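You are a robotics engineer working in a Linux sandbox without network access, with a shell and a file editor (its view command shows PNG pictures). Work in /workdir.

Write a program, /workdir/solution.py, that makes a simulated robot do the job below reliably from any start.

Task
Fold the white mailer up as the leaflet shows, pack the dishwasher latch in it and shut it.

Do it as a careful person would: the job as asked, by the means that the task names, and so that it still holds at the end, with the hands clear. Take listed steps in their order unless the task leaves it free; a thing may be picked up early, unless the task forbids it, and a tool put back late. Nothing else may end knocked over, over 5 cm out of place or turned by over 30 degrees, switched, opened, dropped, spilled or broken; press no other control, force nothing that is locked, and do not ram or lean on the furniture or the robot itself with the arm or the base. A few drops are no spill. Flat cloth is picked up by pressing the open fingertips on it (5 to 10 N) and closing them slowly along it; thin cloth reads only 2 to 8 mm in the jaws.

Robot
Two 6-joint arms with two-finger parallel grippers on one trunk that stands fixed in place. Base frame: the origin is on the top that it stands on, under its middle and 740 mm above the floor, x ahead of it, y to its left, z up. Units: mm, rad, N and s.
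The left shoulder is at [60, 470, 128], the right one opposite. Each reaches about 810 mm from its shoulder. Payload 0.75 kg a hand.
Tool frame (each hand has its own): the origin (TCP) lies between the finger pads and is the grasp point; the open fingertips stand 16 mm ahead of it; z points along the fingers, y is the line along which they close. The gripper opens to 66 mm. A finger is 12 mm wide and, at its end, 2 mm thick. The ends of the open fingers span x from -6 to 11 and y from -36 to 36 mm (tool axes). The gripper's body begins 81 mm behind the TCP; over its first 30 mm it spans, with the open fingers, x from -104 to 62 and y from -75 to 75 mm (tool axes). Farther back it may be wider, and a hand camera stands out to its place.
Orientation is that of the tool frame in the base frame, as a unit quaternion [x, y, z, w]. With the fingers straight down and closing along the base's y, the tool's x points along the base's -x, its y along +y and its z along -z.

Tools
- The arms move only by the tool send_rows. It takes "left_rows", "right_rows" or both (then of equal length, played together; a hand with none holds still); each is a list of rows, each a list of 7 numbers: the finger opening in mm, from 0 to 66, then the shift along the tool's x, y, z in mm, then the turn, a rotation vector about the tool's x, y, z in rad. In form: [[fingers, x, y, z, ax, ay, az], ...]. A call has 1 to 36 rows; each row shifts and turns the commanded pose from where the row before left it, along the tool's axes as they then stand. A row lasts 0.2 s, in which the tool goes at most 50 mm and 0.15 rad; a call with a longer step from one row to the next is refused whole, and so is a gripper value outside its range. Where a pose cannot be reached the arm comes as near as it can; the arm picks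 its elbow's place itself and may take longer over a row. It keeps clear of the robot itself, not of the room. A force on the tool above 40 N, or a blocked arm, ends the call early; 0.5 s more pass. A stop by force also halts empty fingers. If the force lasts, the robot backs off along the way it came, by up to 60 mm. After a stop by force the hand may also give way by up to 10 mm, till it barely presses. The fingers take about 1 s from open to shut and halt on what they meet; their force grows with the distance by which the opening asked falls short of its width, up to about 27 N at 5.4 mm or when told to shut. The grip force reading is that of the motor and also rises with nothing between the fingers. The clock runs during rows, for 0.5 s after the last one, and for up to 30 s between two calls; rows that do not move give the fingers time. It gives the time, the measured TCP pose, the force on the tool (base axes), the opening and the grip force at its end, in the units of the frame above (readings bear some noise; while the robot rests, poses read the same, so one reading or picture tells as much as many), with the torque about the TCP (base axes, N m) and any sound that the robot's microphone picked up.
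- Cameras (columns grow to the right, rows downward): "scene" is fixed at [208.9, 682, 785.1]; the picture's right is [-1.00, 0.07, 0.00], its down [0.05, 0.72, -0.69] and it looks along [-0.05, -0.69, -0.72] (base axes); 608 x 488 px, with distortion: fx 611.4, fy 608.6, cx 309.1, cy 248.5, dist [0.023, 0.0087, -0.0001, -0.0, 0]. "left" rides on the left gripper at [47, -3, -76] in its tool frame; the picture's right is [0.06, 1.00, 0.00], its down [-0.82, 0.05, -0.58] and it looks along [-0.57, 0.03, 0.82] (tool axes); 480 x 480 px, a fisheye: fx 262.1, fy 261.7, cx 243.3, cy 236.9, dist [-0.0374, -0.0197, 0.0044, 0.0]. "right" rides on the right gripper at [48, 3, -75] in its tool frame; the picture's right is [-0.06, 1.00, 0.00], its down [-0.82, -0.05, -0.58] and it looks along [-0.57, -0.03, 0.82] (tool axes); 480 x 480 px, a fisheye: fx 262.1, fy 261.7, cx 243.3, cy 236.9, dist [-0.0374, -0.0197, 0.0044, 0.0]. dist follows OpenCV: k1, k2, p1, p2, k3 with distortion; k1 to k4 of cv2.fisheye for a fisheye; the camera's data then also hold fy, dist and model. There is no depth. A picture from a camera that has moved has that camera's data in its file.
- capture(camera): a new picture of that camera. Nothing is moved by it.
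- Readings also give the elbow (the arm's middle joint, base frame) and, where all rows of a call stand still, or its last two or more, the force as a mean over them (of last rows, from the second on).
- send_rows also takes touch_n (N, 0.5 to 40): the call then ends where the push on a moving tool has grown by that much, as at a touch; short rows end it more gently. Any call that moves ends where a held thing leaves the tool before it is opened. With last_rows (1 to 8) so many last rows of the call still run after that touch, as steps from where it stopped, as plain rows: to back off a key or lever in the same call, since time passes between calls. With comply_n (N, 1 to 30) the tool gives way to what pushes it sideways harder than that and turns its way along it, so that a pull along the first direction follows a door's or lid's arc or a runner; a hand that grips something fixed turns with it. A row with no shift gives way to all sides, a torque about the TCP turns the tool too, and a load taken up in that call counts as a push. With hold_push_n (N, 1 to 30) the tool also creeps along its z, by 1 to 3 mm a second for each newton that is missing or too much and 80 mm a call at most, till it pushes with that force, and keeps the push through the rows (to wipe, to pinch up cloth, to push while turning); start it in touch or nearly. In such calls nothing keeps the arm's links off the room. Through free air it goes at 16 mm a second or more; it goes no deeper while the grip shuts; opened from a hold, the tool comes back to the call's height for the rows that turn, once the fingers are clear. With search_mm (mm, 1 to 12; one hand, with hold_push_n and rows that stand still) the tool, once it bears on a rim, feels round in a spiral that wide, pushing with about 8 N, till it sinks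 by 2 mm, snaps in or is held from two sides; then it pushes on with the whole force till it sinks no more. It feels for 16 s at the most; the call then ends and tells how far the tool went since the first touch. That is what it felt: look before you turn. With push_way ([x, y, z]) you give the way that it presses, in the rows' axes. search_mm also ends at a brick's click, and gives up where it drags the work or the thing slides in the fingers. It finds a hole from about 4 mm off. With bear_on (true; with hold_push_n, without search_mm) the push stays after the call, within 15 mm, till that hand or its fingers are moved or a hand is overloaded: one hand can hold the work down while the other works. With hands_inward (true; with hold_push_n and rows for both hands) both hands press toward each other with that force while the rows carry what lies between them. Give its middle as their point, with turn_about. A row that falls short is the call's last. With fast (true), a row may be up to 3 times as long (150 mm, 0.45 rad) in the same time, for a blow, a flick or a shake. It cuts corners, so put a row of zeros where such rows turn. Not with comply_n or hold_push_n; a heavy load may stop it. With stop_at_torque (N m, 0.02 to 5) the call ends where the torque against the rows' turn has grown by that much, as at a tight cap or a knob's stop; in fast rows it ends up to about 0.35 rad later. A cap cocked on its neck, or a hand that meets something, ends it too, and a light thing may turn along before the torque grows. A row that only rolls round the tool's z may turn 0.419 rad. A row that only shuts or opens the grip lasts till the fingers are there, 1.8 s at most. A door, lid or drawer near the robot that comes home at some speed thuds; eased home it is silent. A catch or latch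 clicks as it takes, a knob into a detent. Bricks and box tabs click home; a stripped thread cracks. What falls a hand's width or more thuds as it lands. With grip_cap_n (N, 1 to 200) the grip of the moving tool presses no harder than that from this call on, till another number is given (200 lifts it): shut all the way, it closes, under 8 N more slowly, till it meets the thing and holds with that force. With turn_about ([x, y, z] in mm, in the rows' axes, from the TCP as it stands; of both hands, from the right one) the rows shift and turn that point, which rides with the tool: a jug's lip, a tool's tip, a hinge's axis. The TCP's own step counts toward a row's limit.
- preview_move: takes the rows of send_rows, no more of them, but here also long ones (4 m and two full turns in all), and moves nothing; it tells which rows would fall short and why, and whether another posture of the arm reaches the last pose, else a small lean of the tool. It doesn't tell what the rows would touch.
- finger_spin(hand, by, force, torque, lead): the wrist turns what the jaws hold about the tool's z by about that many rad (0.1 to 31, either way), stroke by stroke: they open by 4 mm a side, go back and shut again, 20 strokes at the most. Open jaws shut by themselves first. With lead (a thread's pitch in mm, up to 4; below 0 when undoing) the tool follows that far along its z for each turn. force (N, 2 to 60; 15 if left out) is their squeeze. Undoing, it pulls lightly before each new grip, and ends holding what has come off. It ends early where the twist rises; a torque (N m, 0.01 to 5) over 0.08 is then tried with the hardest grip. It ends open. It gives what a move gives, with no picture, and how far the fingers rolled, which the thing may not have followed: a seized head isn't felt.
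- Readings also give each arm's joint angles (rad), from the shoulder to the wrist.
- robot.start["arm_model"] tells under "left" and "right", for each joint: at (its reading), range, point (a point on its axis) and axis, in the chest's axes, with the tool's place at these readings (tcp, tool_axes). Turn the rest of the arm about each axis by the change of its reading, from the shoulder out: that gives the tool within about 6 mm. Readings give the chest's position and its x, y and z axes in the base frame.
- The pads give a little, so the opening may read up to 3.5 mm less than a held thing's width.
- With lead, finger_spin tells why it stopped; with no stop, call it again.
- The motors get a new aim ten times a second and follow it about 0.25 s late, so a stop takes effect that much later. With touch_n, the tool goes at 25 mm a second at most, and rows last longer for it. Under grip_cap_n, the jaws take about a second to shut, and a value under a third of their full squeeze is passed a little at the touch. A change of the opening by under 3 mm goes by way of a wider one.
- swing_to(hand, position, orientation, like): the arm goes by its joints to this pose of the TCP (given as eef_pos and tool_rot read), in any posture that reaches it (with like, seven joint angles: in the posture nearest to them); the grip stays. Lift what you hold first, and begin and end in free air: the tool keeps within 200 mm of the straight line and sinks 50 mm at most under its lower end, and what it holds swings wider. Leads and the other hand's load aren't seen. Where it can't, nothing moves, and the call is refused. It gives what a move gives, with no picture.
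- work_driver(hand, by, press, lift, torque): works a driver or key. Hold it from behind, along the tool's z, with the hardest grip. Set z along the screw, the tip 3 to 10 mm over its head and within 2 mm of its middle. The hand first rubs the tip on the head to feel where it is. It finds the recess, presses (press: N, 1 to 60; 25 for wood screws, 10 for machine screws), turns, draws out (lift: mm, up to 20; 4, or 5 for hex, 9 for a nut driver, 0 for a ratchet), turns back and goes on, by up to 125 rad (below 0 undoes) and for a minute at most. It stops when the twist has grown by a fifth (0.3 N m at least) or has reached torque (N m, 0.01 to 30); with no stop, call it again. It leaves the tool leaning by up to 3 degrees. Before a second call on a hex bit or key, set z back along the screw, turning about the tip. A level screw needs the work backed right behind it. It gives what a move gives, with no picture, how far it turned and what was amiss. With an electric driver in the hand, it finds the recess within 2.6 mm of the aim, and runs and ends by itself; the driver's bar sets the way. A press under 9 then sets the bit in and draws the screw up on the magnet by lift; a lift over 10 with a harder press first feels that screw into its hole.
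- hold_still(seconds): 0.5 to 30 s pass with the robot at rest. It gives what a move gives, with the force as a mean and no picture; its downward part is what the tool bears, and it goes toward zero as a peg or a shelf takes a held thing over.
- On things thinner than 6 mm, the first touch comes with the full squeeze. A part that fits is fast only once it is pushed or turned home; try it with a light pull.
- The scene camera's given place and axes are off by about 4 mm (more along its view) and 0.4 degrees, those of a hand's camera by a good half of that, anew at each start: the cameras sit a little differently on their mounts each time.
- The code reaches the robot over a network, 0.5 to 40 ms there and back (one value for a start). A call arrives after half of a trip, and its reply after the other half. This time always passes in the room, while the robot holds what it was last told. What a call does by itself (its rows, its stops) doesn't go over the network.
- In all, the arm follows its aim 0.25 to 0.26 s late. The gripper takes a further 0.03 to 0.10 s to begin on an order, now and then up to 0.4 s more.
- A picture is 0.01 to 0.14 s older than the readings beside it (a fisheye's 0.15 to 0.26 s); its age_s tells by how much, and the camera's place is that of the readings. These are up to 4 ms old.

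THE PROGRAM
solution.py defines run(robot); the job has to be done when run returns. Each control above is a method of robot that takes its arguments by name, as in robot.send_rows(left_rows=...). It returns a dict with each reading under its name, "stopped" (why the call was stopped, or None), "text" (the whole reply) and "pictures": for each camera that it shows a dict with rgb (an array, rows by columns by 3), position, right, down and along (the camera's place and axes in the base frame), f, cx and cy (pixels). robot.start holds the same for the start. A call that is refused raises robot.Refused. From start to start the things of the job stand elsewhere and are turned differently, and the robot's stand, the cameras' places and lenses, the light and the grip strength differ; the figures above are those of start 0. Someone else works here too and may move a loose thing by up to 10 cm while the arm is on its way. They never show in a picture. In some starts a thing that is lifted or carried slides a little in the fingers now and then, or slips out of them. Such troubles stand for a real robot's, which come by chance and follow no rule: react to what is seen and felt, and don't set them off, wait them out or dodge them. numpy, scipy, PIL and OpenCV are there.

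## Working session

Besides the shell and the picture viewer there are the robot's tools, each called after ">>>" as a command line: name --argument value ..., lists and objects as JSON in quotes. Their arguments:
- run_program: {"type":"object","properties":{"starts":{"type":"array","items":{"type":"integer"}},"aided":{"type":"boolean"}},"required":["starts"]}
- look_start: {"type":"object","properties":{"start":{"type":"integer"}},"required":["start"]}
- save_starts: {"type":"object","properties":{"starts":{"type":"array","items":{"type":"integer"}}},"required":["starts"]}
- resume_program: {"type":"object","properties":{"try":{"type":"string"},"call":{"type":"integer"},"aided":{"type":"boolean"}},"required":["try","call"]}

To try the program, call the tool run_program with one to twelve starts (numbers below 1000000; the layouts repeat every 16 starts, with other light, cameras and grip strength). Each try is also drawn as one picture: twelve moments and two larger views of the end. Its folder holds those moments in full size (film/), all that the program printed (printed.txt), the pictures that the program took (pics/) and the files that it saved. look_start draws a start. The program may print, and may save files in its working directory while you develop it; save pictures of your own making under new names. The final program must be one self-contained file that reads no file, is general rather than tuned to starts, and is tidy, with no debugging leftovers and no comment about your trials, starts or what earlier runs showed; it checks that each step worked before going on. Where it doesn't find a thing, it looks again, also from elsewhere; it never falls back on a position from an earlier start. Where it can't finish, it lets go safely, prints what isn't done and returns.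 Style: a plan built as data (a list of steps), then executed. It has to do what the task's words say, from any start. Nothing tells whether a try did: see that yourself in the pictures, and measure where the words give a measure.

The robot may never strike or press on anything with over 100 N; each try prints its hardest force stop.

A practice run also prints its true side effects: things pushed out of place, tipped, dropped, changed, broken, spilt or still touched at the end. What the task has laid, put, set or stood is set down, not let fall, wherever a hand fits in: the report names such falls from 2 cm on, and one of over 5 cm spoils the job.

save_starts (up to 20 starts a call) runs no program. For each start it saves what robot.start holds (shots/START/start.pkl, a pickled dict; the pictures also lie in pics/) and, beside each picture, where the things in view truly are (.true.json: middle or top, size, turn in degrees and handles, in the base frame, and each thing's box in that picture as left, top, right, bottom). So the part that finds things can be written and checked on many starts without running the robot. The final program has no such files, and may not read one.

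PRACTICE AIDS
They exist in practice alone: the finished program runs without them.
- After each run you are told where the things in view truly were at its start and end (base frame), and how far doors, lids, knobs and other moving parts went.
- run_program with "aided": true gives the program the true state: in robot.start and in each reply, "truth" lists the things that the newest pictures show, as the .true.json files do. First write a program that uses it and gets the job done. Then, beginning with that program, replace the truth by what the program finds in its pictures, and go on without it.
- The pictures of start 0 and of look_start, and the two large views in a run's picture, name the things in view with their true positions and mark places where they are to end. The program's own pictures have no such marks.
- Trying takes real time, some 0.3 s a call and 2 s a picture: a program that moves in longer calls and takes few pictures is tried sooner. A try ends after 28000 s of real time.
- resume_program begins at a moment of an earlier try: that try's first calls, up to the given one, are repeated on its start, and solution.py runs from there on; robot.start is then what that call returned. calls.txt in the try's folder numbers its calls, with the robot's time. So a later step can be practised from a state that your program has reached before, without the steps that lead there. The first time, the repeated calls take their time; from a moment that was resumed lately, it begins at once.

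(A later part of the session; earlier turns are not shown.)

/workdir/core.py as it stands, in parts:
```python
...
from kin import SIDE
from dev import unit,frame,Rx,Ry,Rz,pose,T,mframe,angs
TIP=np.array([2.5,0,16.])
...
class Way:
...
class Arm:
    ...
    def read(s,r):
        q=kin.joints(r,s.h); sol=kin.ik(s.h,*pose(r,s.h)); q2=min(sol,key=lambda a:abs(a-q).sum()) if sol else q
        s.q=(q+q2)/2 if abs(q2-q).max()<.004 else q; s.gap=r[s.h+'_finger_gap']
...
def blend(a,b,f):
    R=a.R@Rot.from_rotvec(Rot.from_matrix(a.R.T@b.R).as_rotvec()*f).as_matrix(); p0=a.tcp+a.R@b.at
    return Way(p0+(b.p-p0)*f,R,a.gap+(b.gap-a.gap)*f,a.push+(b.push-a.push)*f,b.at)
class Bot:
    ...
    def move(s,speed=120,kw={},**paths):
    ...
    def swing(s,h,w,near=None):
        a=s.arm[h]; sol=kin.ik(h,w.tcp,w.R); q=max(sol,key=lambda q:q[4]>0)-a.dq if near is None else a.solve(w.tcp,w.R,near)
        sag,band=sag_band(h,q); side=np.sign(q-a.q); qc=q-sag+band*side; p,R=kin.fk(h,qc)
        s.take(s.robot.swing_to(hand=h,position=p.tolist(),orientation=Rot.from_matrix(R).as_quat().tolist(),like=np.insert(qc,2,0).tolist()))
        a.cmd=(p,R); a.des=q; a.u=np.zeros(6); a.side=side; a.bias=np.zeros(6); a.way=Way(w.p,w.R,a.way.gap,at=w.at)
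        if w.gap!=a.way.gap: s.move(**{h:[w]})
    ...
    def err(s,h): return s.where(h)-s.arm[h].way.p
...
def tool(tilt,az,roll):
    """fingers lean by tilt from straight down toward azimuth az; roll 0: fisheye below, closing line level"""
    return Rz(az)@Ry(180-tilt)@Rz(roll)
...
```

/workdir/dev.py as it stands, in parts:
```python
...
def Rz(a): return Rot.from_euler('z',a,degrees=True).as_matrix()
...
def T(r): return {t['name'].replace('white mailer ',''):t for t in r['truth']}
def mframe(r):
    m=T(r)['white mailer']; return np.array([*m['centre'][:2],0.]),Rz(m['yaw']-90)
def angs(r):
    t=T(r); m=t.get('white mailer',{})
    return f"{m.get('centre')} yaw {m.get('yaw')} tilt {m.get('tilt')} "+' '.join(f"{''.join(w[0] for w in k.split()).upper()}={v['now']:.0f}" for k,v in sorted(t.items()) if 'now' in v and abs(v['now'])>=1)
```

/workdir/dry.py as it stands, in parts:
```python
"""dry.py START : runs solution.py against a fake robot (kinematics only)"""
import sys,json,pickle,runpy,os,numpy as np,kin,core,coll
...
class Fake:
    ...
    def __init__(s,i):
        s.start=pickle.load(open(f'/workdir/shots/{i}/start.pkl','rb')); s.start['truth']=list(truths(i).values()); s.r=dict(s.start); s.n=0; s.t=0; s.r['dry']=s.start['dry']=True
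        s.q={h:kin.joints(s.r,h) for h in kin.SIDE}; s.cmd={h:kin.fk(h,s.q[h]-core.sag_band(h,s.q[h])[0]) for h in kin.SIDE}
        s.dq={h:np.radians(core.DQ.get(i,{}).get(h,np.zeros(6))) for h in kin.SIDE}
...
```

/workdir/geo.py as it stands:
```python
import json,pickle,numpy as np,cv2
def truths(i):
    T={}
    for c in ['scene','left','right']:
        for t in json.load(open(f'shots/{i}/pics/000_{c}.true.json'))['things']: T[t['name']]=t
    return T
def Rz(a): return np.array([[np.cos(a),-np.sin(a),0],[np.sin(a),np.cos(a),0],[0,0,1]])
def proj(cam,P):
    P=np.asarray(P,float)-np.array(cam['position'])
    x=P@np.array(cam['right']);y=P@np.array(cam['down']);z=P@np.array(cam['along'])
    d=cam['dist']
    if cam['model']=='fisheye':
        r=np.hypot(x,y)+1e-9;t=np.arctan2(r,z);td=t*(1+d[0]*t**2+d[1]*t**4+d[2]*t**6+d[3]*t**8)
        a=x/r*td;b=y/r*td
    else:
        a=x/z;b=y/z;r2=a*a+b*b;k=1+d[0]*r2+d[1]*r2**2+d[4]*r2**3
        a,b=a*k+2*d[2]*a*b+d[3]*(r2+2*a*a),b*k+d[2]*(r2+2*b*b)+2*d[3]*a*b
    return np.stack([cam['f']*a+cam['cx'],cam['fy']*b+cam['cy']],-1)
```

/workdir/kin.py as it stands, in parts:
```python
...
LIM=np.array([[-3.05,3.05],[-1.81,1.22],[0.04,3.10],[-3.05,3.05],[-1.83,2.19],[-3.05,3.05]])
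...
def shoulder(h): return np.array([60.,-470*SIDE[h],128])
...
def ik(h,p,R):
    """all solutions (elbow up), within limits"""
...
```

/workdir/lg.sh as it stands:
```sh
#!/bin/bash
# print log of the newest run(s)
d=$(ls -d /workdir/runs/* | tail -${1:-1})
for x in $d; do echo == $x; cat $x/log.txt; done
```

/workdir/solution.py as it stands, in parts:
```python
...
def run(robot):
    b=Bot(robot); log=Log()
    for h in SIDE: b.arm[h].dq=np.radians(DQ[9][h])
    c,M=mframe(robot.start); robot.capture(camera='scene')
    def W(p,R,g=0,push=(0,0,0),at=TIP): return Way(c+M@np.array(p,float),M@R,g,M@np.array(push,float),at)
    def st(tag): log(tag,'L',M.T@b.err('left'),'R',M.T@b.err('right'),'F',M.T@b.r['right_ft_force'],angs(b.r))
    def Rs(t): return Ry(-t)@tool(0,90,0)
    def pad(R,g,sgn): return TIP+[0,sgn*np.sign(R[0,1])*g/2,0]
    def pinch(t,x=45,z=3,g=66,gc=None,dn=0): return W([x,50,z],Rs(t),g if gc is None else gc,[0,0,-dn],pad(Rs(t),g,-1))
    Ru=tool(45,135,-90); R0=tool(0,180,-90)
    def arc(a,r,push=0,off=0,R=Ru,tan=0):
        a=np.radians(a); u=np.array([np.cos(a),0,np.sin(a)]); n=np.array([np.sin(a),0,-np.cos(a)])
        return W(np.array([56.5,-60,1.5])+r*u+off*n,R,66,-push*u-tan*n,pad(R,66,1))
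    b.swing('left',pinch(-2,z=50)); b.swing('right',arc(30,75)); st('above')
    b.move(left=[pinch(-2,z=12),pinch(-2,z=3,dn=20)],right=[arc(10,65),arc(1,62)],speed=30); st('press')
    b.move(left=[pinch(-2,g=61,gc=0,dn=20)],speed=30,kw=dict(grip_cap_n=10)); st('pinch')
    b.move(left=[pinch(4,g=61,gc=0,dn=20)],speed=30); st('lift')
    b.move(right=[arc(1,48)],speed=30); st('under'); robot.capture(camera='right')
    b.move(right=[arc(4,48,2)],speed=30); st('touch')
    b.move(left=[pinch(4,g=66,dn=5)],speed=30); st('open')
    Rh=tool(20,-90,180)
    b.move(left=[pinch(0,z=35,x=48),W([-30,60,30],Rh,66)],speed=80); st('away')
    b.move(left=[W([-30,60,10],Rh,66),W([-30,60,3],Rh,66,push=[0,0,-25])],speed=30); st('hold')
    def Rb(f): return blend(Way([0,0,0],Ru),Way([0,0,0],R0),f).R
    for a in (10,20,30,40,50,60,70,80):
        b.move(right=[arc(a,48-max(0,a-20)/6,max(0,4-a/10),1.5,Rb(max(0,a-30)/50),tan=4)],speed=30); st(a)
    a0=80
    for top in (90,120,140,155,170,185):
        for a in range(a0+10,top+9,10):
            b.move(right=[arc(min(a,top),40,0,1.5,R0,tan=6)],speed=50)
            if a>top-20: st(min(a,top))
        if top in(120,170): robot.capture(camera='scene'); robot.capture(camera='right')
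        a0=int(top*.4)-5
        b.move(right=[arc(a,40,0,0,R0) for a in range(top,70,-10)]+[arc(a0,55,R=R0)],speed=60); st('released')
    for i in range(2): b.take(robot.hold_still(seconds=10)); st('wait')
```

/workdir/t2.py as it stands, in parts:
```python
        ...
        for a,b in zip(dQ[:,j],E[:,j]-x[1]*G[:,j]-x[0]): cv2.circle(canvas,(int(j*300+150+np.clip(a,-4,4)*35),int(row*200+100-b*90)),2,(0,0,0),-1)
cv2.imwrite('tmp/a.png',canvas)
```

```bash
cd /workdir && ./lg.sh
```

```text
== /workdir/runs/015_start9
above L [ 1.1 -1.7  0.3] R [-0.6 -0.4 -0.9] F [ 0.2 -0.1  2.6] [239.0, -42.0, 2.0] yaw 101.0 tilt 0 
press L [-0.   4.6 -1.3] R [ 0.1 -0.7 -0.7] F [0.7 1.1 2.2] [239.0, -42.0, 2.0] yaw 101.0 tilt 0 
pinch L [ 0.2  4.4 -1.5] R [ 0.  -0.5 -1.3] F [0.7 0.4 1.3] [239.0, -42.0, 2.0] yaw 101.0 tilt 0 
lift L [-0.1  4.5 -1.3] R [-0.  -0.4 -1.4] F [ 1.7 -0.7  3.3] [239.0, -42.0, 2.0] yaw 101.0 tilt 0 FW=8
under L [-0.   4.4 -1.3] R [ 2.3 -1.1 -0.2] F [10.6  5.4 -2.5] [238.0, -42.0, 2.0] yaw 101.0 tilt 0 FW=8
touch L [-0.8  4.1 -1.4] R [-1.1 -1.9 -1.7] F [ 7.4  3.1 -4. ] [234.0, -42.0, 2.0] yaw 100.0 tilt 0 FW=7
open L [-0.7  0.1  3.2] R [-2.6 -1.4 -1.4] F [ 7.9  2.7 -3.1] [232.0, -41.0, 2.0] yaw 99.0 tilt 0 FW=1
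away L [-2.   0.  -1.3] R [-2.6 -1.3 -0.7] F [ 6.2  2.7 -2.9] [231.0, -41.0, 2.0] yaw 99.0 tilt 0 FW=1
hold L [-2.8  4.1 -0. ] R [-3.2 -0.9 -0.2] F [ 5.8  2.8 -2.8] [231.0, -41.0, 2.0] yaw 99.0 tilt 0 FW=1
10 L [-2.7  3.9 -0. ] R [-3.2  0.2  2.4] F [ 1.9  1.6 -4.1] [231.0, -41.0, 2.0] yaw 99.0 tilt 0 FW=1
20 L [-2.8  4.2 -0.3] R [-3.5  0.2  1.4] F [ 8.7  3.7 -3.2] [231.0, -41.0, 2.0] yaw 99.0 tilt 0 FW=1
30 L [-2.7  4.  -0.2] R [-2.3  0.5  1.2] F [ 7.4  4.1 -1.9] [231.0, -41.0, 2.0] yaw 99.0 tilt 0 FW=1
40 L [-2.7  4.  -0.2] R [-1.9  0.8  0.6] F [ 5.9  3.3 -2.7] [231.0, -41.0, 2.0] yaw 99.0 tilt 0 FW=1
50 L [-2.7  4.  -0.2] R [-2.   0.4  0.8] F [ 7.7  5.1 -0.8] [231.0, -41.0, 2.0] yaw 99.0 tilt 0 FW=1
60 L [-2.7  4.1 -0. ] R [-3.5  1.4 -0.3] F [ 7.3  5.  -0.8] [231.0, -41.0, 2.0] yaw 99.0 tilt 0 FW=1
70 L [-2.7  4.1 -0. ] R [-3.4  0.9 -0.7] F [ 5.3  5.8 -1.1] [231.0, -41.0, 2.0] yaw 99.0 tilt 0 FW=1
80 L [-2.7  4.1 -0. ] R [-3.3  0.2 -1.5] F [ 6.2  6.5 -1.4] [231.0, -41.0, 2.0] yaw 99.0 tilt 0 FW=1
90 L [-2.7  4.1 -0. ] R [-6.1 -0.7 -3.5] F [ 4.   6.  -2.1] [231.0, -41.0, 2.0] yaw 99.0 tilt 0 FW=1
released L [-2.9  4.  -0.1] R [-0.  -0.5  0.5] F [-4.6 -4.3  0. ] [231.0, -41.0, 2.0] yaw 99.0 tilt 0 FW=1
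101 L [-2.7  4.   0.1] R [-6.5 -1.  -3.6] F [ 5.3  6.6 -1.2] [231.0, -41.0, 2.0] yaw 99.0 tilt 0 FW=1
111 L [-2.7  4.   0. ] R [-6.4 -1.8 -4.3] F [ 5.3  5.3 -1.3] [231.0, -41.0, 2.0] yaw 99.0 tilt 0 FW=1
120 L [-2.7  4.   0.1] R [-6.2 -2.3 -4.8] F [ 5.1  5.5 -0.8] [231.0, -41.0, 2.0] yaw 99.0 tilt 0 FW=1
released L [-2.7  4.   0.1] R [ 1.3 -1.5  1.3] F [-5.1 -4.7 -0.9] [231.0, -41.0, 2.0] yaw 99.0 tilt 0 FW=1
123 L [-2.7  4.1 -0.1] R [-5.9 -2.3 -5. ] F [ 4.   5.3 -2.2] [231.0, -41.0, 2.0] yaw 99.0 tilt 0 FW=1
133 L [-2.7  4.1 -0.1] R [-5.8 -2.4 -5.2] F [ 5.  5. -1.] [231.0, -41.0, 2.0] yaw 99.0 tilt 0 FW=1
140 L [-2.7  4.1 -0.1] R [-5.3 -2.6 -4.7] F [ 4.9  6.2 -0.6] [231.0, -41.0, 2.0] yaw 99.0 tilt 0 FW=1
released L [-2.7  3.9  0. ] R [ 0.9 -1.1  0.2] F [-5.  -4.  -0.3] [231.0, -41.0, 2.0] yaw 99.0 tilt 0 FW=1
141 L [-2.7  4.  -0. ] R [-5.4 -2.4 -5. ] F [ 4.8  5.6 -2.7] [231.0, -41.0, 2.0] yaw 99.0 tilt 0 FW=1
151 L [-2.7  4.  -0. ] R [-4.3 -3.  -5. ] F [0.4 0.8 3.4] [231.0, -41.0, 2.0] yaw 99.0 tilt 0 FW=1
155 L [-2.7  4.  -0. ] R [-4.1 -3.2 -5.4] F [0.5 0.8 1.6] [231.0, -41.0, 2.0] yaw 99.0 tilt 0 FW=1
released L [-2.7  4.  -0. ] R [ 0.8 -1.1  0.1] F [-5.7 -4.9 -0.4] [231.0, -41.0, 2.0] yaw 99.0 tilt 0 FW=1
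157 L [-2.7  4.   0. ] R [-4.4 -3.4 -6.4] F [-0.2 -0.9  1.6] [231.0, -41.0, 2.0] yaw 99.0 tilt 0 FW=1
167 L [-2.7  4.  -0. ] R [-3.  -3.5 -5.1] F [0.3 0.5 1. ] [231.0, -41.0, 2.0] yaw 99.0 tilt 0 FW=1
170 L [-2.7  4.  -0. ] R [-2.9 -3.9 -5. ] F [1.2 0.5 2.8] [231.0, -41.0, 2.0] yaw 99.0 tilt 0 FW=1
released L [-2.7  4.   0. ] R [ 0.9 -0.9  0.7] F [-4.6 -5.8 -1.1] [231.0, -41.0, 2.0] yaw 99.0 tilt 0 FW=1
173 L [-2.7  4.  -0. ] R [-2.4 -3.5 -5.1] F [ 1.4 -0.3  2.3] [231.0, -41.0, 2.0] yaw 99.0 tilt 0 FW=1
183 L [-2.7  4.  -0. ] R [-1.3 -3.5  1.6] F [-1.3 -1.5 15.2] [231.0, -41.0, 2.0] yaw 99.0 tilt 0 FW=1
185 L [-2.7  4.  -0. ] R [-1.2 -3.5  3. ] F [-2.9 -3.4 17.6] [231.0, -41.0, 2.0] yaw 99.0 tilt 0 FW=1
released L [-2.7  4.  -0. ] R [ 2.  -0.5  1. ] F [-5.8 -4.9  0. ] [231.0, -41.0, 2.0] yaw 99.0 tilt 0 FW=1
wait L [-2.7  4.  -0. ] R [3.1 0.2 1.3] F [-3.8 -2.3  0.3] [231.0, -41.0, 2.0] yaw 99.0 tilt 0 FW=1
wait L [-2.7  4.1  0. ] R [3.6 0.3 1.6] F [-1.9 -2.4  1.5] [231.0, -41.0, 2.0] yaw 99.0 tilt 0 FW=1
```

```bash
cd /workdir && python - <<'EOF'
s=open('solution.py').read()
s=s.replace("Ru=tool(45,135,-90)","Ru=tool(48,178,-90)").replace("[56.5,-60,1.5]","[56.5,-68,1.5]").replace("arc(30,75)","arc(25,62)").replace("arc(10,65),arc(1,62)","arc(10,60),arc(.5,58)").replace("arc(1,48)","arc(.5,46.5)").replace("arc(4,48,2)","arc(4,46.5,1)").replace("48-max(0,a-20)/6","46.5-max(0,a-20)/8")
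open('solution.py','w').write(s)
EOF
python dry.py 9 | tail -22
```

```text
Traceback (most recent call last):
  File "/workdir/dry.py", line 35, in <module>
    f=Fake(int(sys.argv[1])); run=runpy.run_path('/workdir/solution.py')['run']; os.chdir('/workdir/tmp'); run(f); print('dry ok',f.n,'calls')
                                                                                                           ~~~^^^
  File "/workdir/solution.py", line 17, in run
    b.swing('left',pinch(-2,z=50)); b.swing('right',arc(25,62)); st('above')
                                    ~~~~~~~^^^^^^^^^^^^^^^^^^^^
  File "/workdir/core.py", line 65, in swing
    a=s.arm[h]; sol=kin.ik(h,w.tcp,w.R); q=max(sol,key=lambda q:q[4]>0)-a.dq if near is None else a.solve(w.tcp,w.R,near)
                                           ~~~^^^^^^^^^^^^^^^^^^^^^^^^^
ValueError: max() iterable argument is empty
```

```bash
cd /workdir && cat > t3.py <<'EOF'
from core import *
def pad(R,g,sgn): return TIP+[0,sgn*np.sign(R[0,1])*g/2,0]
for c,yaw in (((239,-42),11),((239,-42),0),((220,-40),0),((250,0),-20)):
  M=Rz(yaw); c=np.array([*c,0.])
  for t in (40,45,50,55):
    for roll in (90,-90):
        R=tool(t,180,roll); w=Way(c+M@[115,-68,10],M@R,66,at=pad(R,66,1))
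        old=kin.LIM.copy(); kin.LIM[:]=[-9,9]; s=kin.ik('right',w.tcp,w.R); kin.LIM[:]=old
        print(c,yaw,t,roll,np.linalg.norm(w.tcp-w.R[:,2]*200-kin.shoulder('right')).round(),[np.round(q,2).tolist() for q in s[:1]],len(kin.ik('right',w.tcp,w.R)))
EOF
python t3.py
```

```text
[239. -42.   0.] 11 40 90 586.0 [[0.78, 1.0, 0.71, 0.4, 2.01, -0.93]] 1
[239. -42.   0.] 11 40 -90 583.0 [[0.77, 0.99, 0.74, 0.39, 2.0, 2.2]] 1
[239. -42.   0.] 11 45 90 598.0 [[0.76, 1.12, 0.51, 0.47, 2.15, -0.87]] 1
[239. -42.   0.] 11 45 -90 596.0 [[0.75, 1.09, 0.57, 0.46, 2.13, 2.25]] 1
[239. -42.   0.] 11 50 90 610.0 [] 0
[239. -42.   0.] 11 50 -90 607.0 [] 0
[239. -42.   0.] 11 55 90 621.0 [] 0
[239. -42.   0.] 11 55 -90 618.0 [] 0
[239. -42.   0.] 0 40 90 550.0 [[0.73, 0.82, 1.06, 0.45, 1.79, -0.87]] 2
[239. -42.   0.] 0 40 -90 546.0 [[0.72, 0.81, 1.09, 0.45, 1.79, 2.26]] 2
[239. -42.   0.] 0 45 90 560.0 [[0.71, 0.88, 0.98, 0.51, 1.89, -0.86]] 1
[239. -42.   0.] 0 45 -90 557.0 [[0.7, 0.87, 1.0, 0.5, 1.88, 2.27]] 1
[239. -42.   0.] 0 50 90 571.0 [[0.69, 0.95, 0.88, 0.56, 1.98, -0.83]] 1
[239. -42.   0.] 0 50 -90 567.0 [[0.68, 0.94, 0.91, 0.55, 1.97, 2.29]] 1
[239. -42.   0.] 0 55 90 580.0 [[0.68, 1.03, 0.78, 0.63, 2.08, -0.8]] 1
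[239. -42.   0.] 0 55 -90 577.0 [[0.67, 1.01, 0.81, 0.62, 2.07, 2.32]] 1
[220. -40.   0.] 0 40 90 537.0 [[0.75, 0.77, 1.16, 0.46, 1.74, -0.86]] 2
[220. -40.   0.] 0 40 -90 534.0 [[0.75, 0.76, 1.18, 0.46, 1.74, 2.27]] 2
[220. -40.   0.] 0 45 90 548.0 [[0.73, 0.83, 1.08, 0.51, 1.83, -0.86]] 1
[220. -40.   0.] 0 45 -90 544.0 [[0.73, 0.82, 1.11, 0.51, 1.82, 2.27]] 2
[220. -40.   0.] 0 50 90 557.0 [[0.72, 0.89, 1.0, 0.56, 1.92, -0.85]] 1
[220. -40.   0.] 0 50 -90 554.0 [[0.71, 0.88, 1.03, 0.56, 1.91, 2.28]] 1
[220. -40.   0.] 0 55 90 567.0 [[0.7, 0.96, 0.92, 0.62, 2.01, -0.83]] 1
[220. -40.   0.] 0 55 -90 564.0 [[0.69, 0.94, 0.95, 0.61, 2.0, 2.3]] 1
[250.   0.   0.] -20 40 90 510.0 [[0.71, 0.68, 1.34, 0.6, 1.53, -0.66]] 2
[250.   0.   0.] -20 40 -90 506.0 [[0.71, 0.66, 1.36, 0.59, 1.52, 2.47]] 2
[250.   0.   0.] -20 45 90 516.0 [[0.69, 0.72, 1.3, 0.65, 1.59, -0.68]] 2
[250.   0.   0.] -20 45 -90 512.0 [[0.68, 0.7, 1.32, 0.65, 1.59, 2.45]] 2
[250.   0.   0.] -20 50 90 523.0 [[0.66, 0.76, 1.25, 0.71, 1.66, -0.7]] 2
[250.   0.   0.] -20 50 -90 519.0 [[0.66, 0.75, 1.28, 0.71, 1.65, 2.43]] 2
[250.   0.   0.] -20 55 90 529.0 [[0.64, 0.81, 1.21, 0.76, 1.73, -0.71]] 2
[250.   0.   0.] -20 55 -90 525.0 [[0.63, 0.8, 1.24, 0.76, 1.72, 2.42]] 2
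```

```bash
cd /workdir && python - <<'EOF'
s=open('solution.py').read()
s=s.replace("    b.swing('left',pinch(-2,z=50));","""    Rl,Rr=tool(15,-90,180),tool(15,90,180)
    def two(z,N=0): return dict(left=[W([0,110,z],Rl,0,[0,0,-N])],right=[W([0,-110,z],Rr,0,[0,0,-N])])
    b.swing('left',two(60)['left'][0]); b.swing('right',two(60)['right'][0]); b.move(**two(10),speed=80); b.move(**two(4,8),speed=30); st('two')
    c,M=np.array([230,-25,0.]),Rz(-3); b.move(**two(4,8),speed=40); st('dragged'); b.move(**two(8),speed=30); b.move(**two(60)); st('free')
    if 'dry' not in b.r: c,M=mframe(b.r)
    b.swing('left',pinch(-2,z=50));""")
open('solution.py','w').write(s)
EOF
python dry.py 9 | tail -22
```

```text
dry ok 91 calls
```

>>> run_program --starts '[9]' --aided true

```text
start 9: the program ran to its end; ended at 132 s after 99 calls; force stops 0; side effects: mailer is still touched; mailer back is still touched; picture: runs/016_start9/film.png
truly, at the start (base frame, mm): white mailer middle [239.0, -42.0, 2.0], turned 101.0 degrees; dishwasher latch middle [283.0, 200.0, 12.0], turned 150.0 degrees; white mailer inside top [235.0, -43.0, 3.0], turned 101.0 degrees; white mailer left front ear middle [340.0, -138.0, 2.0], turned to -0.0 degrees (shut 90.0, open 0.0); white mailer left outer wall middle [262.0, -159.0, 2.0], turned to -0.0 degrees (shut 90.0, open 0.0); white mailer front wall middle [319.0, -26.0, 2.0], turned to 0.0 degrees (shut 90.0, open 0.0); white mailer left wall top middle [268.0, -187.0, 2.0], turned to 0.0 degrees (shut 90.0, open 0.0); white mailer left inner wall middle [273.0, -215.0, 2.0], turned to 0.0 degrees (shut 90.0, open 0.0); white mailer left back ear middle [182.0, -170.0, 2.0], turned to 0.0 degrees (shut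 90.0, open 0.0); white mailer right front ear middle [295.0, 86.0, 2.0], turned to -0.0 degrees (shut 90.0, open 0.0); white mailer back wall middle [158.0, -58.0, 2.0], turned to -0.0 degrees (shut 90.0, open 0.0); white mailer right inner wall middle [204.0, 131.0, 2.0], turned to 0.0 degrees (shut 90.0, open 0.0); white mailer right wall top middle [209.0, 103.0, 2.0], turned to 0.0 degrees (shut 90.0, open 0.0); white mailer right outer wall middle [215.0, 75.0, 2.0], turned to -0.0 degrees (shut 90.0, open 0.0); white mailer left lid wing middle [98.0, -173.0, 2.0], turned to 0.0 degrees (shut 90.0, open 0.0); white mailer lid middle [79.0, -74.0, 2.0], turned to -0.0 degrees (shut 90.0, open 0.0)
truly, at the end (base frame, mm): white mailer middle [227.0, -27.0, 2.0], turned 90.0 degrees; dishwasher latch middle [283.0, 200.0, 12.0], turned 150.0 degrees; white mailer inside top [223.0, -27.0, 3.0], turned 90.0 degrees; white mailer right outer wall middle [226.0, 92.0, 2.0], turned to 0.9 degrees (shut 90.0, open 0.0); white mailer right back ear middle [146.0, 87.0, 2.0], turned to 1.1 degrees (shut 90.0, open 0.0); white mailer right wall top middle [226.0, 121.0, 2.0], turned to 0.1 degrees (shut 90.0, open 0.0); white mailer back wall middle [145.0, -27.0, 2.0], turned to 0.0 degrees (shut 90.0, open 0.0); white mailer left front ear middle [308.0, -142.0, 2.0], turned to 0.0 degrees (shut 90.0, open 0.0); white mailer left outer wall middle [227.0, -146.0, 2.0], turned to 0.1 degrees (shut 90.0, open 0.0); white mailer front wall middle [308.0, -27.0, 2.0], turned to 0.8 degrees (shut 90.0, open 0.0); white mailer right inner wall middle [226.0, 149.0, 3.0], turned to -0.0 degrees (shut 90.0, open 0.0); white mailer right front ear middle [307.0, 88.0, 2.0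], turned to 0.7 degrees (shut 90.0, open 0.0); white mailer left wall top middle [227.0, -175.0, 2.0], turned to 0.1 degrees (shut 90.0, open 0.0); white mailer right lid wing middle [62.0, 73.0, 2.0], turned to 0.8 degrees (shut 90.0, open 0.0); white mailer left inner wall middle [227.0, -203.0, 2.0], turned to -0.0 degrees (shut 90.0, open 0.0); white mailer lid middle [64.0, -28.0, 2.0], turned to 0.1 degrees (shut 90.0, open 0.0)
truly, parts that move: white mailer left front ear turns from 90 (shut) to 0 (open) degrees: -0 at the start, -0 to -0 on the way, 0 at the end; white mailer left outer wall turns from 90 (shut) to 0 (open) degrees: -0 at the start, -0 to 0.1 on the way, 0.1 at the end; white mailer front wall turns from 90 (shut) to 0 (open) degrees: 0 at the start, 0 to 7.8 on the way, 0.8 at the end; white mailer left wall top turns from 90 (shut) to 0 (open) degrees: 0 at the start, 0 to 0.2 on the way, 0.1 at the end; white mailer left inner wall turns from 90 (shut) to 0 (open) degrees: 0 at the start, 0 to 0 on the way, -0 at the end; white mailer left back ear turns from 90 (shut) to 0 (open) degrees: 0 at the start, 0 to 0 on the way, 0 at the end; white mailer right front ear turns from 90 (shut) to 0 (open) degrees: -0 at the start, -0 to 0.8 on the way, 0.7 at the end; white mailer back wall turns from 90 (shut) to 0 (open) degrees: -0 at the start, -0 to 0.3 on the way, 0 at the end
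```

```bash
cd /workdir && ./lg.sh | cut -c1-150 | sed 's/ tilt 0//; s/, 2.0\]/]/'
```

```text
== /workdir/runs/016_start9
two L [-3.   3.1 -1.1] R [-1.4 -2.2 -0.5] F [-0.  -1.6 14.5] [239.0, -42.0] yaw 101.0 
dragged L [-6.1  0.4 -0.5] R [ 4.8 -4.6  0. ] F [6.  2.8 2.7] [233.0, -29.0] yaw 92.0 
free L [-0.2  0.3 -1.1] R [ 0.2  0.6 -0.1] F [ 0.5  0.1 -3.4] [232.0, -28.0] yaw 91.0 
above L [-0.7 -0.2  0.6] R [ 0.4  0.2 -0.2] F [-2.8 -2.   0. ] [232.0, -28.0] yaw 91.0 
press L [-0.8  3.8 -1.5] R [ 0.3 -0.8 -0.7] F [1.9 1.3 4.1] [232.0, -28.0] yaw 91.0 
pinch L [ 0.2  3.7 -1.3] R [ 0.2 -1.  -1.1] F [0.2 1.2 3.9] [232.0, -28.0] yaw 91.0 
lift L [ 0.3  3.6 -1.2] R [ 0.2 -1.  -1.1] F [1.9 0.8 5.5] [232.0, -28.0] yaw 91.0 FW=8
under L [ 0.2  4.  -1.5] R [ 0.5 -0.5 -0.7] F [10.3  7.3 -2. ] [232.0, -28.0] yaw 91.0 FW=8
touch L [ 0.3  3.8 -1.5] R [-0.3 -0.9 -2.1] F [ 8.4  7.3 -5.2] [232.0, -28.0] yaw 91.0 FW=8
open L [-0.6  0.8  3.1] R [-1.5 -1.1 -0.6] F [ 5.6  4.9 -3.2] [228.0, -27.0, 3.0] yaw 90.0 tilt 1 FW=2 RBE=1
away L [ 0.1 -0.1 -0.5] R [-2.1 -0.9 -0.3] F [ 5.9  4.  -2.9] [228.0, -27.0, 3.0] yaw 90.0 tilt 1 FW=2 RBE=1
hold L [-1.9  3.   0.4] R [-2.2 -0.7  0.2] F [ 5.   2.8 -2.9] [227.0, -27.0] yaw 90.0 RBE=1 ROW=1
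10 L [-2.   2.6  0.4] R [-3.6 -0.4  1.4] F [ 2.6  2.3 -3.4] [227.0, -27.0] yaw 90.0 RBE=1 ROW=1
20 L [-1.1  2.8  0.4] R [-2.9  0.1  1. ] F [ 8.2  7.3 -2.2] [227.0, -27.0] yaw 90.0 RBE=1 ROW=1
30 L [-1.1  2.8  0.4] R [-1.8  0.8  0.8] F [ 8.8  7.5 -2.7] [227.0, -27.0] yaw 90.0 RBE=1 ROW=1
40 L [-1.1  2.8  0.4] R [-3.2  0.9  1.4] F [ 7.1  7.5 -2.4] [227.0, -27.0] yaw 90.0 RBE=1 ROW=1
50 L [-1.1  2.8  0.4] R [-3.3  1.1  1. ] F [ 6.3  7.2 -1.4] [227.0, -27.0] yaw 90.0 RBE=1 ROW=1
60 L [-1.1  2.8  0.4] R [-2.9  0.7  0.5] F [ 5.2  7.  -1. ] [227.0, -27.0] yaw 90.0 RBE=1 ROW=1
70 L [-1.5  3.3  0.3] R [-3.7  0.6 -0.7] F [ 5.3  6.3 -1.8] [227.0, -27.0] yaw 90.0 RBE=1 ROW=1
80 L [-1.6  3.3  0.3] R [-4.2  0.3 -1.4] F [ 3.4  6.6 -1.9] [227.0, -27.0] yaw 90.0 RBE=1 ROW=1
90 L [-1.6  3.3  0.3] R [-5.5 -0.6 -2.4] F [ 4.2  6.7 -0.8] [227.0, -27.0] yaw 90.0 RBE=1 ROW=1
released L [-1.6  3.3  0.3] R [ 1.3 -0.1  0.1] F [-3.8 -5.5  0.8] [227.0, -27.0] yaw 90.0 RBE=1 ROW=1
101 L [-1.6  3.3  0.2] R [-6.5 -0.2 -4.4] F [ 4.3  6.6 -2.1] [227.0, -27.0] yaw 90.0 RBE=1 ROW=1
111 L [-1.6  3.3  0.2] R [-6.  -0.9 -4.7] F [ 4.2  6.6 -1.7] [227.0, -27.0] yaw 90.0 RBE=1 ROW=1
120 L [-1.6  3.3  0.2] R [-5.3 -1.6 -5.1] F [ 4.5  6.5 -2.6] [227.0, -27.0] yaw 90.0 RBE=1 ROW=1
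released L [-1.7  3.3  0.3] R [ 0.2 -0.8 -1.4] F [-3.9 -6.6  0.6] [227.0, -27.0] yaw 90.0 RBE=1
123 L [-1.7  3.3  0.3] R [-5.6 -2.3 -5.3] F [ 3.   6.9 -2.4] [227.0, -27.0] yaw 90.0 RBE=1
133 L [-1.7  3.3  0.3] R [-5.5 -2.9 -6.1] F [ 3.4  6.4 -1.8] [227.0, -27.0] yaw 90.0 RBE=1
140 L [-1.7  3.3  0.3] R [-4.1 -3.  -5.6] F [1.2 1.8 1.4] [227.0, -27.0] yaw 90.0 RBE=1
released L [-1.7  3.3  0.3] R [ 0.2 -0.6 -1.7] F [-4.4 -5.3  0.5] [227.0, -27.0] yaw 90.0 RBE=1
141 L [-1.7  3.3  0.3] R [-3.1 -3.3 -4.4] F [0.7 0.8 2.5] [227.0, -27.0] yaw 90.0 RBE=1
151 L [-1.7  3.3  0.3] R [-3.  -3.6 -6.2] F [1.3 1.  2. ] [227.0, -27.0] yaw 90.0 RBE=1
155 L [-1.7  3.3  0.3] R [-2.5 -3.6 -6.6] F [1.3 1.  2. ] [227.0, -27.0] yaw 90.0 RBE=1
released L [-1.7  3.3  0.3] R [ 0.8 -0.4 -0.8] F [-3.  -6.1 -0.4] [227.0, -27.0] yaw 90.0 RBE=1
157 L [-1.8  3.5  0.2] R [-2.5 -4.5 -5.8] F [0.  0.2 3.8] [227.0, -27.0] yaw 90.0 RBE=1
167 L [-1.8  3.5  0.2] R [-2.7 -4.4 -5.1] F [0.6 0.2 2.5] [227.0, -27.0] yaw 90.0 RBE=1
170 L [-1.8  3.5  0.2] R [-2.3 -4.8 -6.1] F [0.2 0.2 1.5] [227.0, -27.0] yaw 90.0 RBE=1
released L [-1.8  3.5  0.2] R [ 0.4  0.  -0.6] F [-3.  -6.   0.3] [227.0, -27.0] yaw 90.0 RBE=1
173 L [-1.9  3.5  0.2] R [-2.  -3.9 -5.4] F [1.2 0.8 2.5] [227.0, -27.0] yaw 90.0 RBE=1
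183 L [-1.9  3.5  0.2] R [-1.2 -3.6  1.6] F [-1.6 -3.2 16.6] [227.0, -27.0] yaw 90.0 RBE=1
185 L [-1.9  3.5  0.2] R [-1.3 -3.7  2.7] F [-2.5 -4.  19.1] [227.0, -27.0] yaw 90.0 RBE=1
released L [-1.7  3.4  0.2] R [1.  0.9 2.6] F [ 0.6  2.3 -2.1] [227.0, -27.0] yaw 90.0 RBE=1
wait L [-1.8  3.6  0.2] R [1.8 2.1 4.2] F [ 0.4  1.5 -1.3] [227.0, -27.0] yaw 90.0 RBE=1
wait L [-1.8  3.6  0.2] R [2.7 2.1 5.9] F [ 1.1  1.7 -1.7] [227.0, -27.0] yaw 90.0 RBE=1
```

```bash
cd /workdir
python - <<'EOF'
s=open('dev.py').read()
s=s[:s.index('def angs')]+'''def angs(r):
    t=T(r); m=t.get('white mailer',{}); c=m.get('centre',[0,0,0])
    return f"({c[0]:.0f},{c[1]:.0f}) y{m.get('yaw',0)-90:.0f}"+(f" t{m['tilt']}" if m.get('tilt') else '')+' '+' '.join(f"{''.join(w[0] for w in k.split()).upper()}={v['now']:.0f}" for k,v in sorted(t.items()) if 'now' in v and abs(v['now'])>=1.5)
def I(v): return '['+' '.join(f'{x:.0f}' for x in v)+']'
'''
open('dev.py','w').write(s)
s=open('core.py').read().replace('mframe,angs','mframe,angs,I'); open('core.py','w').write(s)
s=open('solution.py').read()
s=s.replace("log(tag,'L',M.T@b.err('left'),'R',M.T@b.err('right'),'F',M.T@b.r['right_ft_force'],angs(b.r))","log(tag,I(M.T@b.err('left')),I(M.T@b.err('right')),'F',I(M.T@b.r['right_ft_force']),angs(b.r))")
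a=s.index("    b.move(right=[arc(.5,46.5)]"); z=s.index("    a0=80")
s=s[:a]+'''    b.move(right=[arc(.5,43)],speed=30); st('under')
    b.move(right=[arc(3,43,1)],speed=30); st('touch')
    b.move(left=[pinch(4,g=66,dn=20,x=45.5)],speed=30); st('open')
    for a in (10,20,30,45):
        b.move(right=[arc(a,43,2,1.5,tan=4)],speed=30); st(a)
    b.move(right=[arc(5,43,0,1.5)],speed=30); st('rel')
    if 'dry' not in b.r and T(b.r)['front wall']['now']<8: return
    Rh=tool(20,-90,180)
    b.move(left=[pinch(0,z=8),pinch(0,z=45,x=45),W([-30,60,40],Rh,66)],speed=80); st('away')
    if 'dry' not in b.r: c,M=mframe(b.r)
    b.move(left=[W([-30,60,10],Rh,66),W([-30,60,3],Rh,66,push=[0,0,-25])],speed=30); st('hold')
    def Rb(f): return blend(Way([0,0,0],Ru),Way([0,0,0],R0),f).R
    for a in (20,40,50,60,70,80):
        b.move(right=[arc(a,40,0,1.5,Rb(max(0,a-30)/50),tan=4)],speed=30); st(a)
'''+s[z:]
s=s.replace("if a>top-20","if a>=top")
open('solution.py','w').write(s)
EOF
python dry.py 9 | tail -22
```

```text
dry ok 94 calls
```

>>> run_program --starts '[9]' --aided true

```text
start 9: the program ran to its end; ended at 137 s after 101 calls; force stops 0; side effects: mailer is still touched; mailer back is still touched; picture: runs/017_start9/film.png
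truly, at the start (base frame, mm): white mailer middle [239.0, -42.0, 2.0], turned 101.0 degrees; dishwasher latch middle [283.0, 200.0, 12.0], turned 150.0 degrees; white mailer inside top [235.0, -43.0, 3.0], turned 101.0 degrees; white mailer left front ear middle [340.0, -138.0, 2.0], turned to -0.0 degrees (shut 90.0, open 0.0); white mailer left outer wall middle [262.0, -159.0, 2.0], turned to -0.0 degrees (shut 90.0, open 0.0); white mailer front wall middle [319.0, -26.0, 2.0], turned to 0.0 degrees (shut 90.0, open 0.0); white mailer left wall top middle [268.0, -187.0, 2.0], turned to 0.0 degrees (shut 90.0, open 0.0); white mailer left inner wall middle [273.0, -215.0, 2.0], turned to 0.0 degrees (shut 90.0, open 0.0); white mailer left back ear middle [182.0, -170.0, 2.0], turned to 0.0 degrees (shut 90.0, open 0.0); white mailer right front ear middle [295.0, 86.0, 2.0], turned to -0.0 degrees (shut 90.0, open 0.0); white mailer back wall middle [158.0, -58.0, 2.0], turned to -0.0 degrees (shut 90.0, open 0.0); white mailer right inner wall middle [204.0, 131.0, 2.0], turned to 0.0 degrees (shut 90.0, open 0.0); white mailer right wall top middle [209.0, 103.0, 2.0], turned to 0.0 degrees (shut 90.0, open 0.0); white mailer right outer wall middle [215.0, 75.0, 2.0], turned to -0.0 degrees (shut 90.0, open 0.0); white mailer left lid wing middle [98.0, -173.0, 2.0], turned to 0.0 degrees (shut 90.0, open 0.0); white mailer lid middle [79.0, -74.0, 2.0], turned to -0.0 degrees (shut 90.0, open 0.0)
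truly, at the end (base frame, mm): white mailer middle [226.0, -31.0, 2.0], turned 88.0 degrees; dishwasher latch middle [283.0, 200.0, 12.0], turned 150.0 degrees; white mailer inside top [222.0, -31.0, 3.0], turned 88.0 degrees; white mailer right outer wall middle [229.0, 88.0, 2.0], turned to 0.2 degrees (shut 90.0, open 0.0); white mailer right back ear middle [148.0, 86.0, 2.0], turned to 0.4 degrees (shut 90.0, open 0.0); white mailer left front ear middle [283.0, -147.0, 25.0], turned to -1.2 degrees (shut 90.0, open 0.0); white mailer front wall middle [286.0, -32.0, 27.0], turned to 82.0 degrees (shut 90.0, open 0.0); white mailer right wall top middle [230.0, 117.0, 2.0], turned to 0.1 degrees (shut 90.0, open 0.0); white mailer back wall middle [144.0, -29.0, 2.0], turned to 0.0 degrees (shut 90.0, open 0.0); white mailer right front ear middle [289.0, 82.0, 25.0], turned to -1.2 degrees (shut 90.0, open 0.0); white mailer left outer wall middle [223.0, -150.0, 2.0], turned to 0.0 degrees (shut 90.0, open 0.0); white mailer right inner wall middle [230.0, 145.0, 2.0], turned to -0.0 degrees (shut 90.0, open 0.0); white mailer left wall top middle [222.0, -178.0, 2.0], turned to 0.2 degrees (shut 90.0, open 0.0); white mailer right lid wing middle [64.0, 74.0, 2.0], turned to 0.3 degrees (shut 90.0, open 0.0); white mailer left inner wall middle [221.0, -207.0, 2.0], turned to -0.0 degrees (shut 90.0, open 0.0); white mailer lid middle [63.0, -26.0, 2.0], turned to 0.0 degrees (shut 90.0, open 0.0)
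truly, parts that move: white mailer left front ear turns from 90 (shut) to 0 (open) degrees: -0 at the start, -9.1 to -0 on the way, -1.2 at the end; white mailer left outer wall turns from 90 (shut) to 0 (open) degrees: -0 at the start, -0 to -0 on the way, 0 at the end; white mailer front wall turns from 90 (shut) to 0 (open) degrees: 0 at the start, 0 to 139 on the way, 82 at the end; white mailer left wall top turns from 90 (shut) to 0 (open) degrees: 0 at the start, 0 to 0.2 on the way, 0.2 at the end; white mailer left inner wall turns from 90 (shut) to 0 (open) degrees: 0 at the start, 0 to 0 on the way, -0 at the end; white mailer left back ear turns from 90 (shut) to 0 (open) degrees: 0 at the start, 0 to 0 on the way, 0 at the end; white mailer right front ear turns from 90 (shut) to 0 (open) degrees: -0 at the start, -9.1 to -0 on the way, -1.2 at the end; white mailer back wall turns from 90 (shut) to 0 (open) degrees: -0 at the start, -0 to 0.1 on the way, 0 at the end
```

```bash
cd /workdir && ./lg.sh
```

```text
== /workdir/runs/017_start9
two [-2 4 -1] [-2 -2 -0] F [-1 -1 15] (239,-42) y11 
dragged [-7 -0 -0] [5 -4 -0] F [6 1 4] (232,-29) y2 
free [-0 0 -1] [0 1 0] F [1 0 -5] (231,-28) y2 
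above [0 1 -0] [2 1 -1] F [4 4 0] (231,-28) y2 
press [-0 4 -1] [0 -1 -1] F [1 1 3] (231,-28) y2 
pinch [1 4 -1] [-0 -1 -1] F [2 1 4] (231,-28) y2 
lift [0 4 -1] [-0 -1 -1] F [2 1 5] (231,-28) y2 FW=8
under [0 4 -1] [2 -1 -0] F [11 8 -3] (231,-28) y2 FW=8
touch [0 4 -1] [1 -2 -2] F [7 6 -5] (231,-28) y1 FW=8
open [-2 4 -2] [0 -2 -2] F [6 4 -5] (230,-28) y1 FW=8
10 [-2 4 -2] [-1 -3 -3] F [2 -0 -7] (230,-28) y1 FW=11
20 [-2 3 -1] [-1 -3 -6] F [9 7 -9] (229,-29) y1 FW=15
30 [-2 3 -1] [0 -3 -6] F [11 8 -8] (229,-29) y1 FW=23
45 [-2 3 -1] [1 -4 -6] F [12 8 -7] (229,-29) y0 FW=34
rel [-2 3 -1] [-0 -0 -1] F [-8 -6 0] (228,-29) y0 FW=14
away [-1 -0 -1] [0 -0 -1] F [-7 -5 2] (228,-29) y0 FW=14
hold [-2 3 0] [1 -0 -1] F [-6 -6 1] (228,-29) y0 FW=14
20 [-2 3 0] [2 -0 1] F [11 10 -5] (228,-29) y0 FW=23
40 [-2 3 0] [3 -3 -3] F [12 8 -6] (227,-30) y-1 FW=35
50 [-2 3 0] [4 -3 -3] F [10 8 -5] (227,-30) y-1 FW=44
60 [-3 3 0] [5 -4 -2] F [10 8 -5] (226,-30) y-1 FW=53
70 [-3 3 0] [6 -4 -2] F [9 7 -3] (226,-31) y-1 FW=61
80 [-3 3 0] [7 -4 -1] F [8 6 -1] (226,-31) y-1 FW=69
90 [-3 3 0] [8 -4 0] F [8 5 1] (226,-31) y-1 FW=76
released [-3 3 0] [1 -0 0] F [-3 -6 1] (226,-31) y-1 FW=37
120 [-3 3 0] [5 -3 2] F [6 4 4] (226,-31) y-1 FW=106
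released [-3 3 0] [1 -1 -1] F [-4 -6 0] (226,-31) y-1 FW=53
140 [-3 3 0] [4 -3 -1] F [4 1 6] (226,-31) y-1 FW=132
released [-3 3 0] [1 -0 0] F [-4 -5 -0] (226,-31) y-1 FW=67
155 [-3 3 0] [8 -2 4] F [4 -1 14] (226,-31) y-1 FW=138 LFE=-7 RFE=-7
released [-3 3 0] [1 0 -0] F [-3 -6 -0] (226,-31) y-1 FW=76
170 [-3 3 0] [13 -2 11] F [4 -3 21] (226,-31) y-1 FW=139 LFE=-9 RFE=-9
released [-3 3 0] [0 -1 -0] F [-4 -5 -0] (226,-31) y-1 FW=80
185 [-3 3 0] [17 1 19] F [3 -6 29] (226,-31) y-1 FW=139 LFE=-9 RFE=-9
released [-3 3 0] [-0 0 2] F [-2 0 -4] (226,-31) y-2 FW=82
wait [-3 3 0] [1 1 5] F [-0 1 -2] (226,-31) y-2 FW=82
wait [-3 3 0] [2 1 6] F [0 2 -2] (226,-31) y-2 FW=82
```

```bash
cd /workdir
cat > t4.py <<'EOF'
from geo import *
ims=[]
for i in range(16):
    s=pickle.load(open(f'shots/{i}/start.pkl','rb')); cam=s['pictures']['scene']; k=2.0
    X,Y=np.meshgrid(np.arange(450,-300,-k),np.arange(470,-470,-k),indexing='ij')
    uv=proj(cam,np.stack([X,Y,0*X],-1)).astype(np.float32)
    o=cv2.remap(cam['rgb'][...,::-1].copy(),uv[...,0],uv[...,1],cv2.INTER_CUBIC)
    for x in range(-200,500,100):
        for y in range(-400,500,100): cv2.circle(o,(int((470-y)/k),int((450-x)/k)),3 if (x,y)==(0,0) else 1,(255,0,0),-1)
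    m=truths(i)['white mailer']; cv2.putText(o,f"{i} {m['centre'][:2]} {m['yaw']-90}",(3,14),0,.5,(0,255,255),1); ims.append(o)
cv2.imwrite('tmp/a.png',np.vstack([np.hstack(ims[i:i+4]) for i in range(0,16,4)]))
EOF
python t4.py
```

```text
(no output)
```

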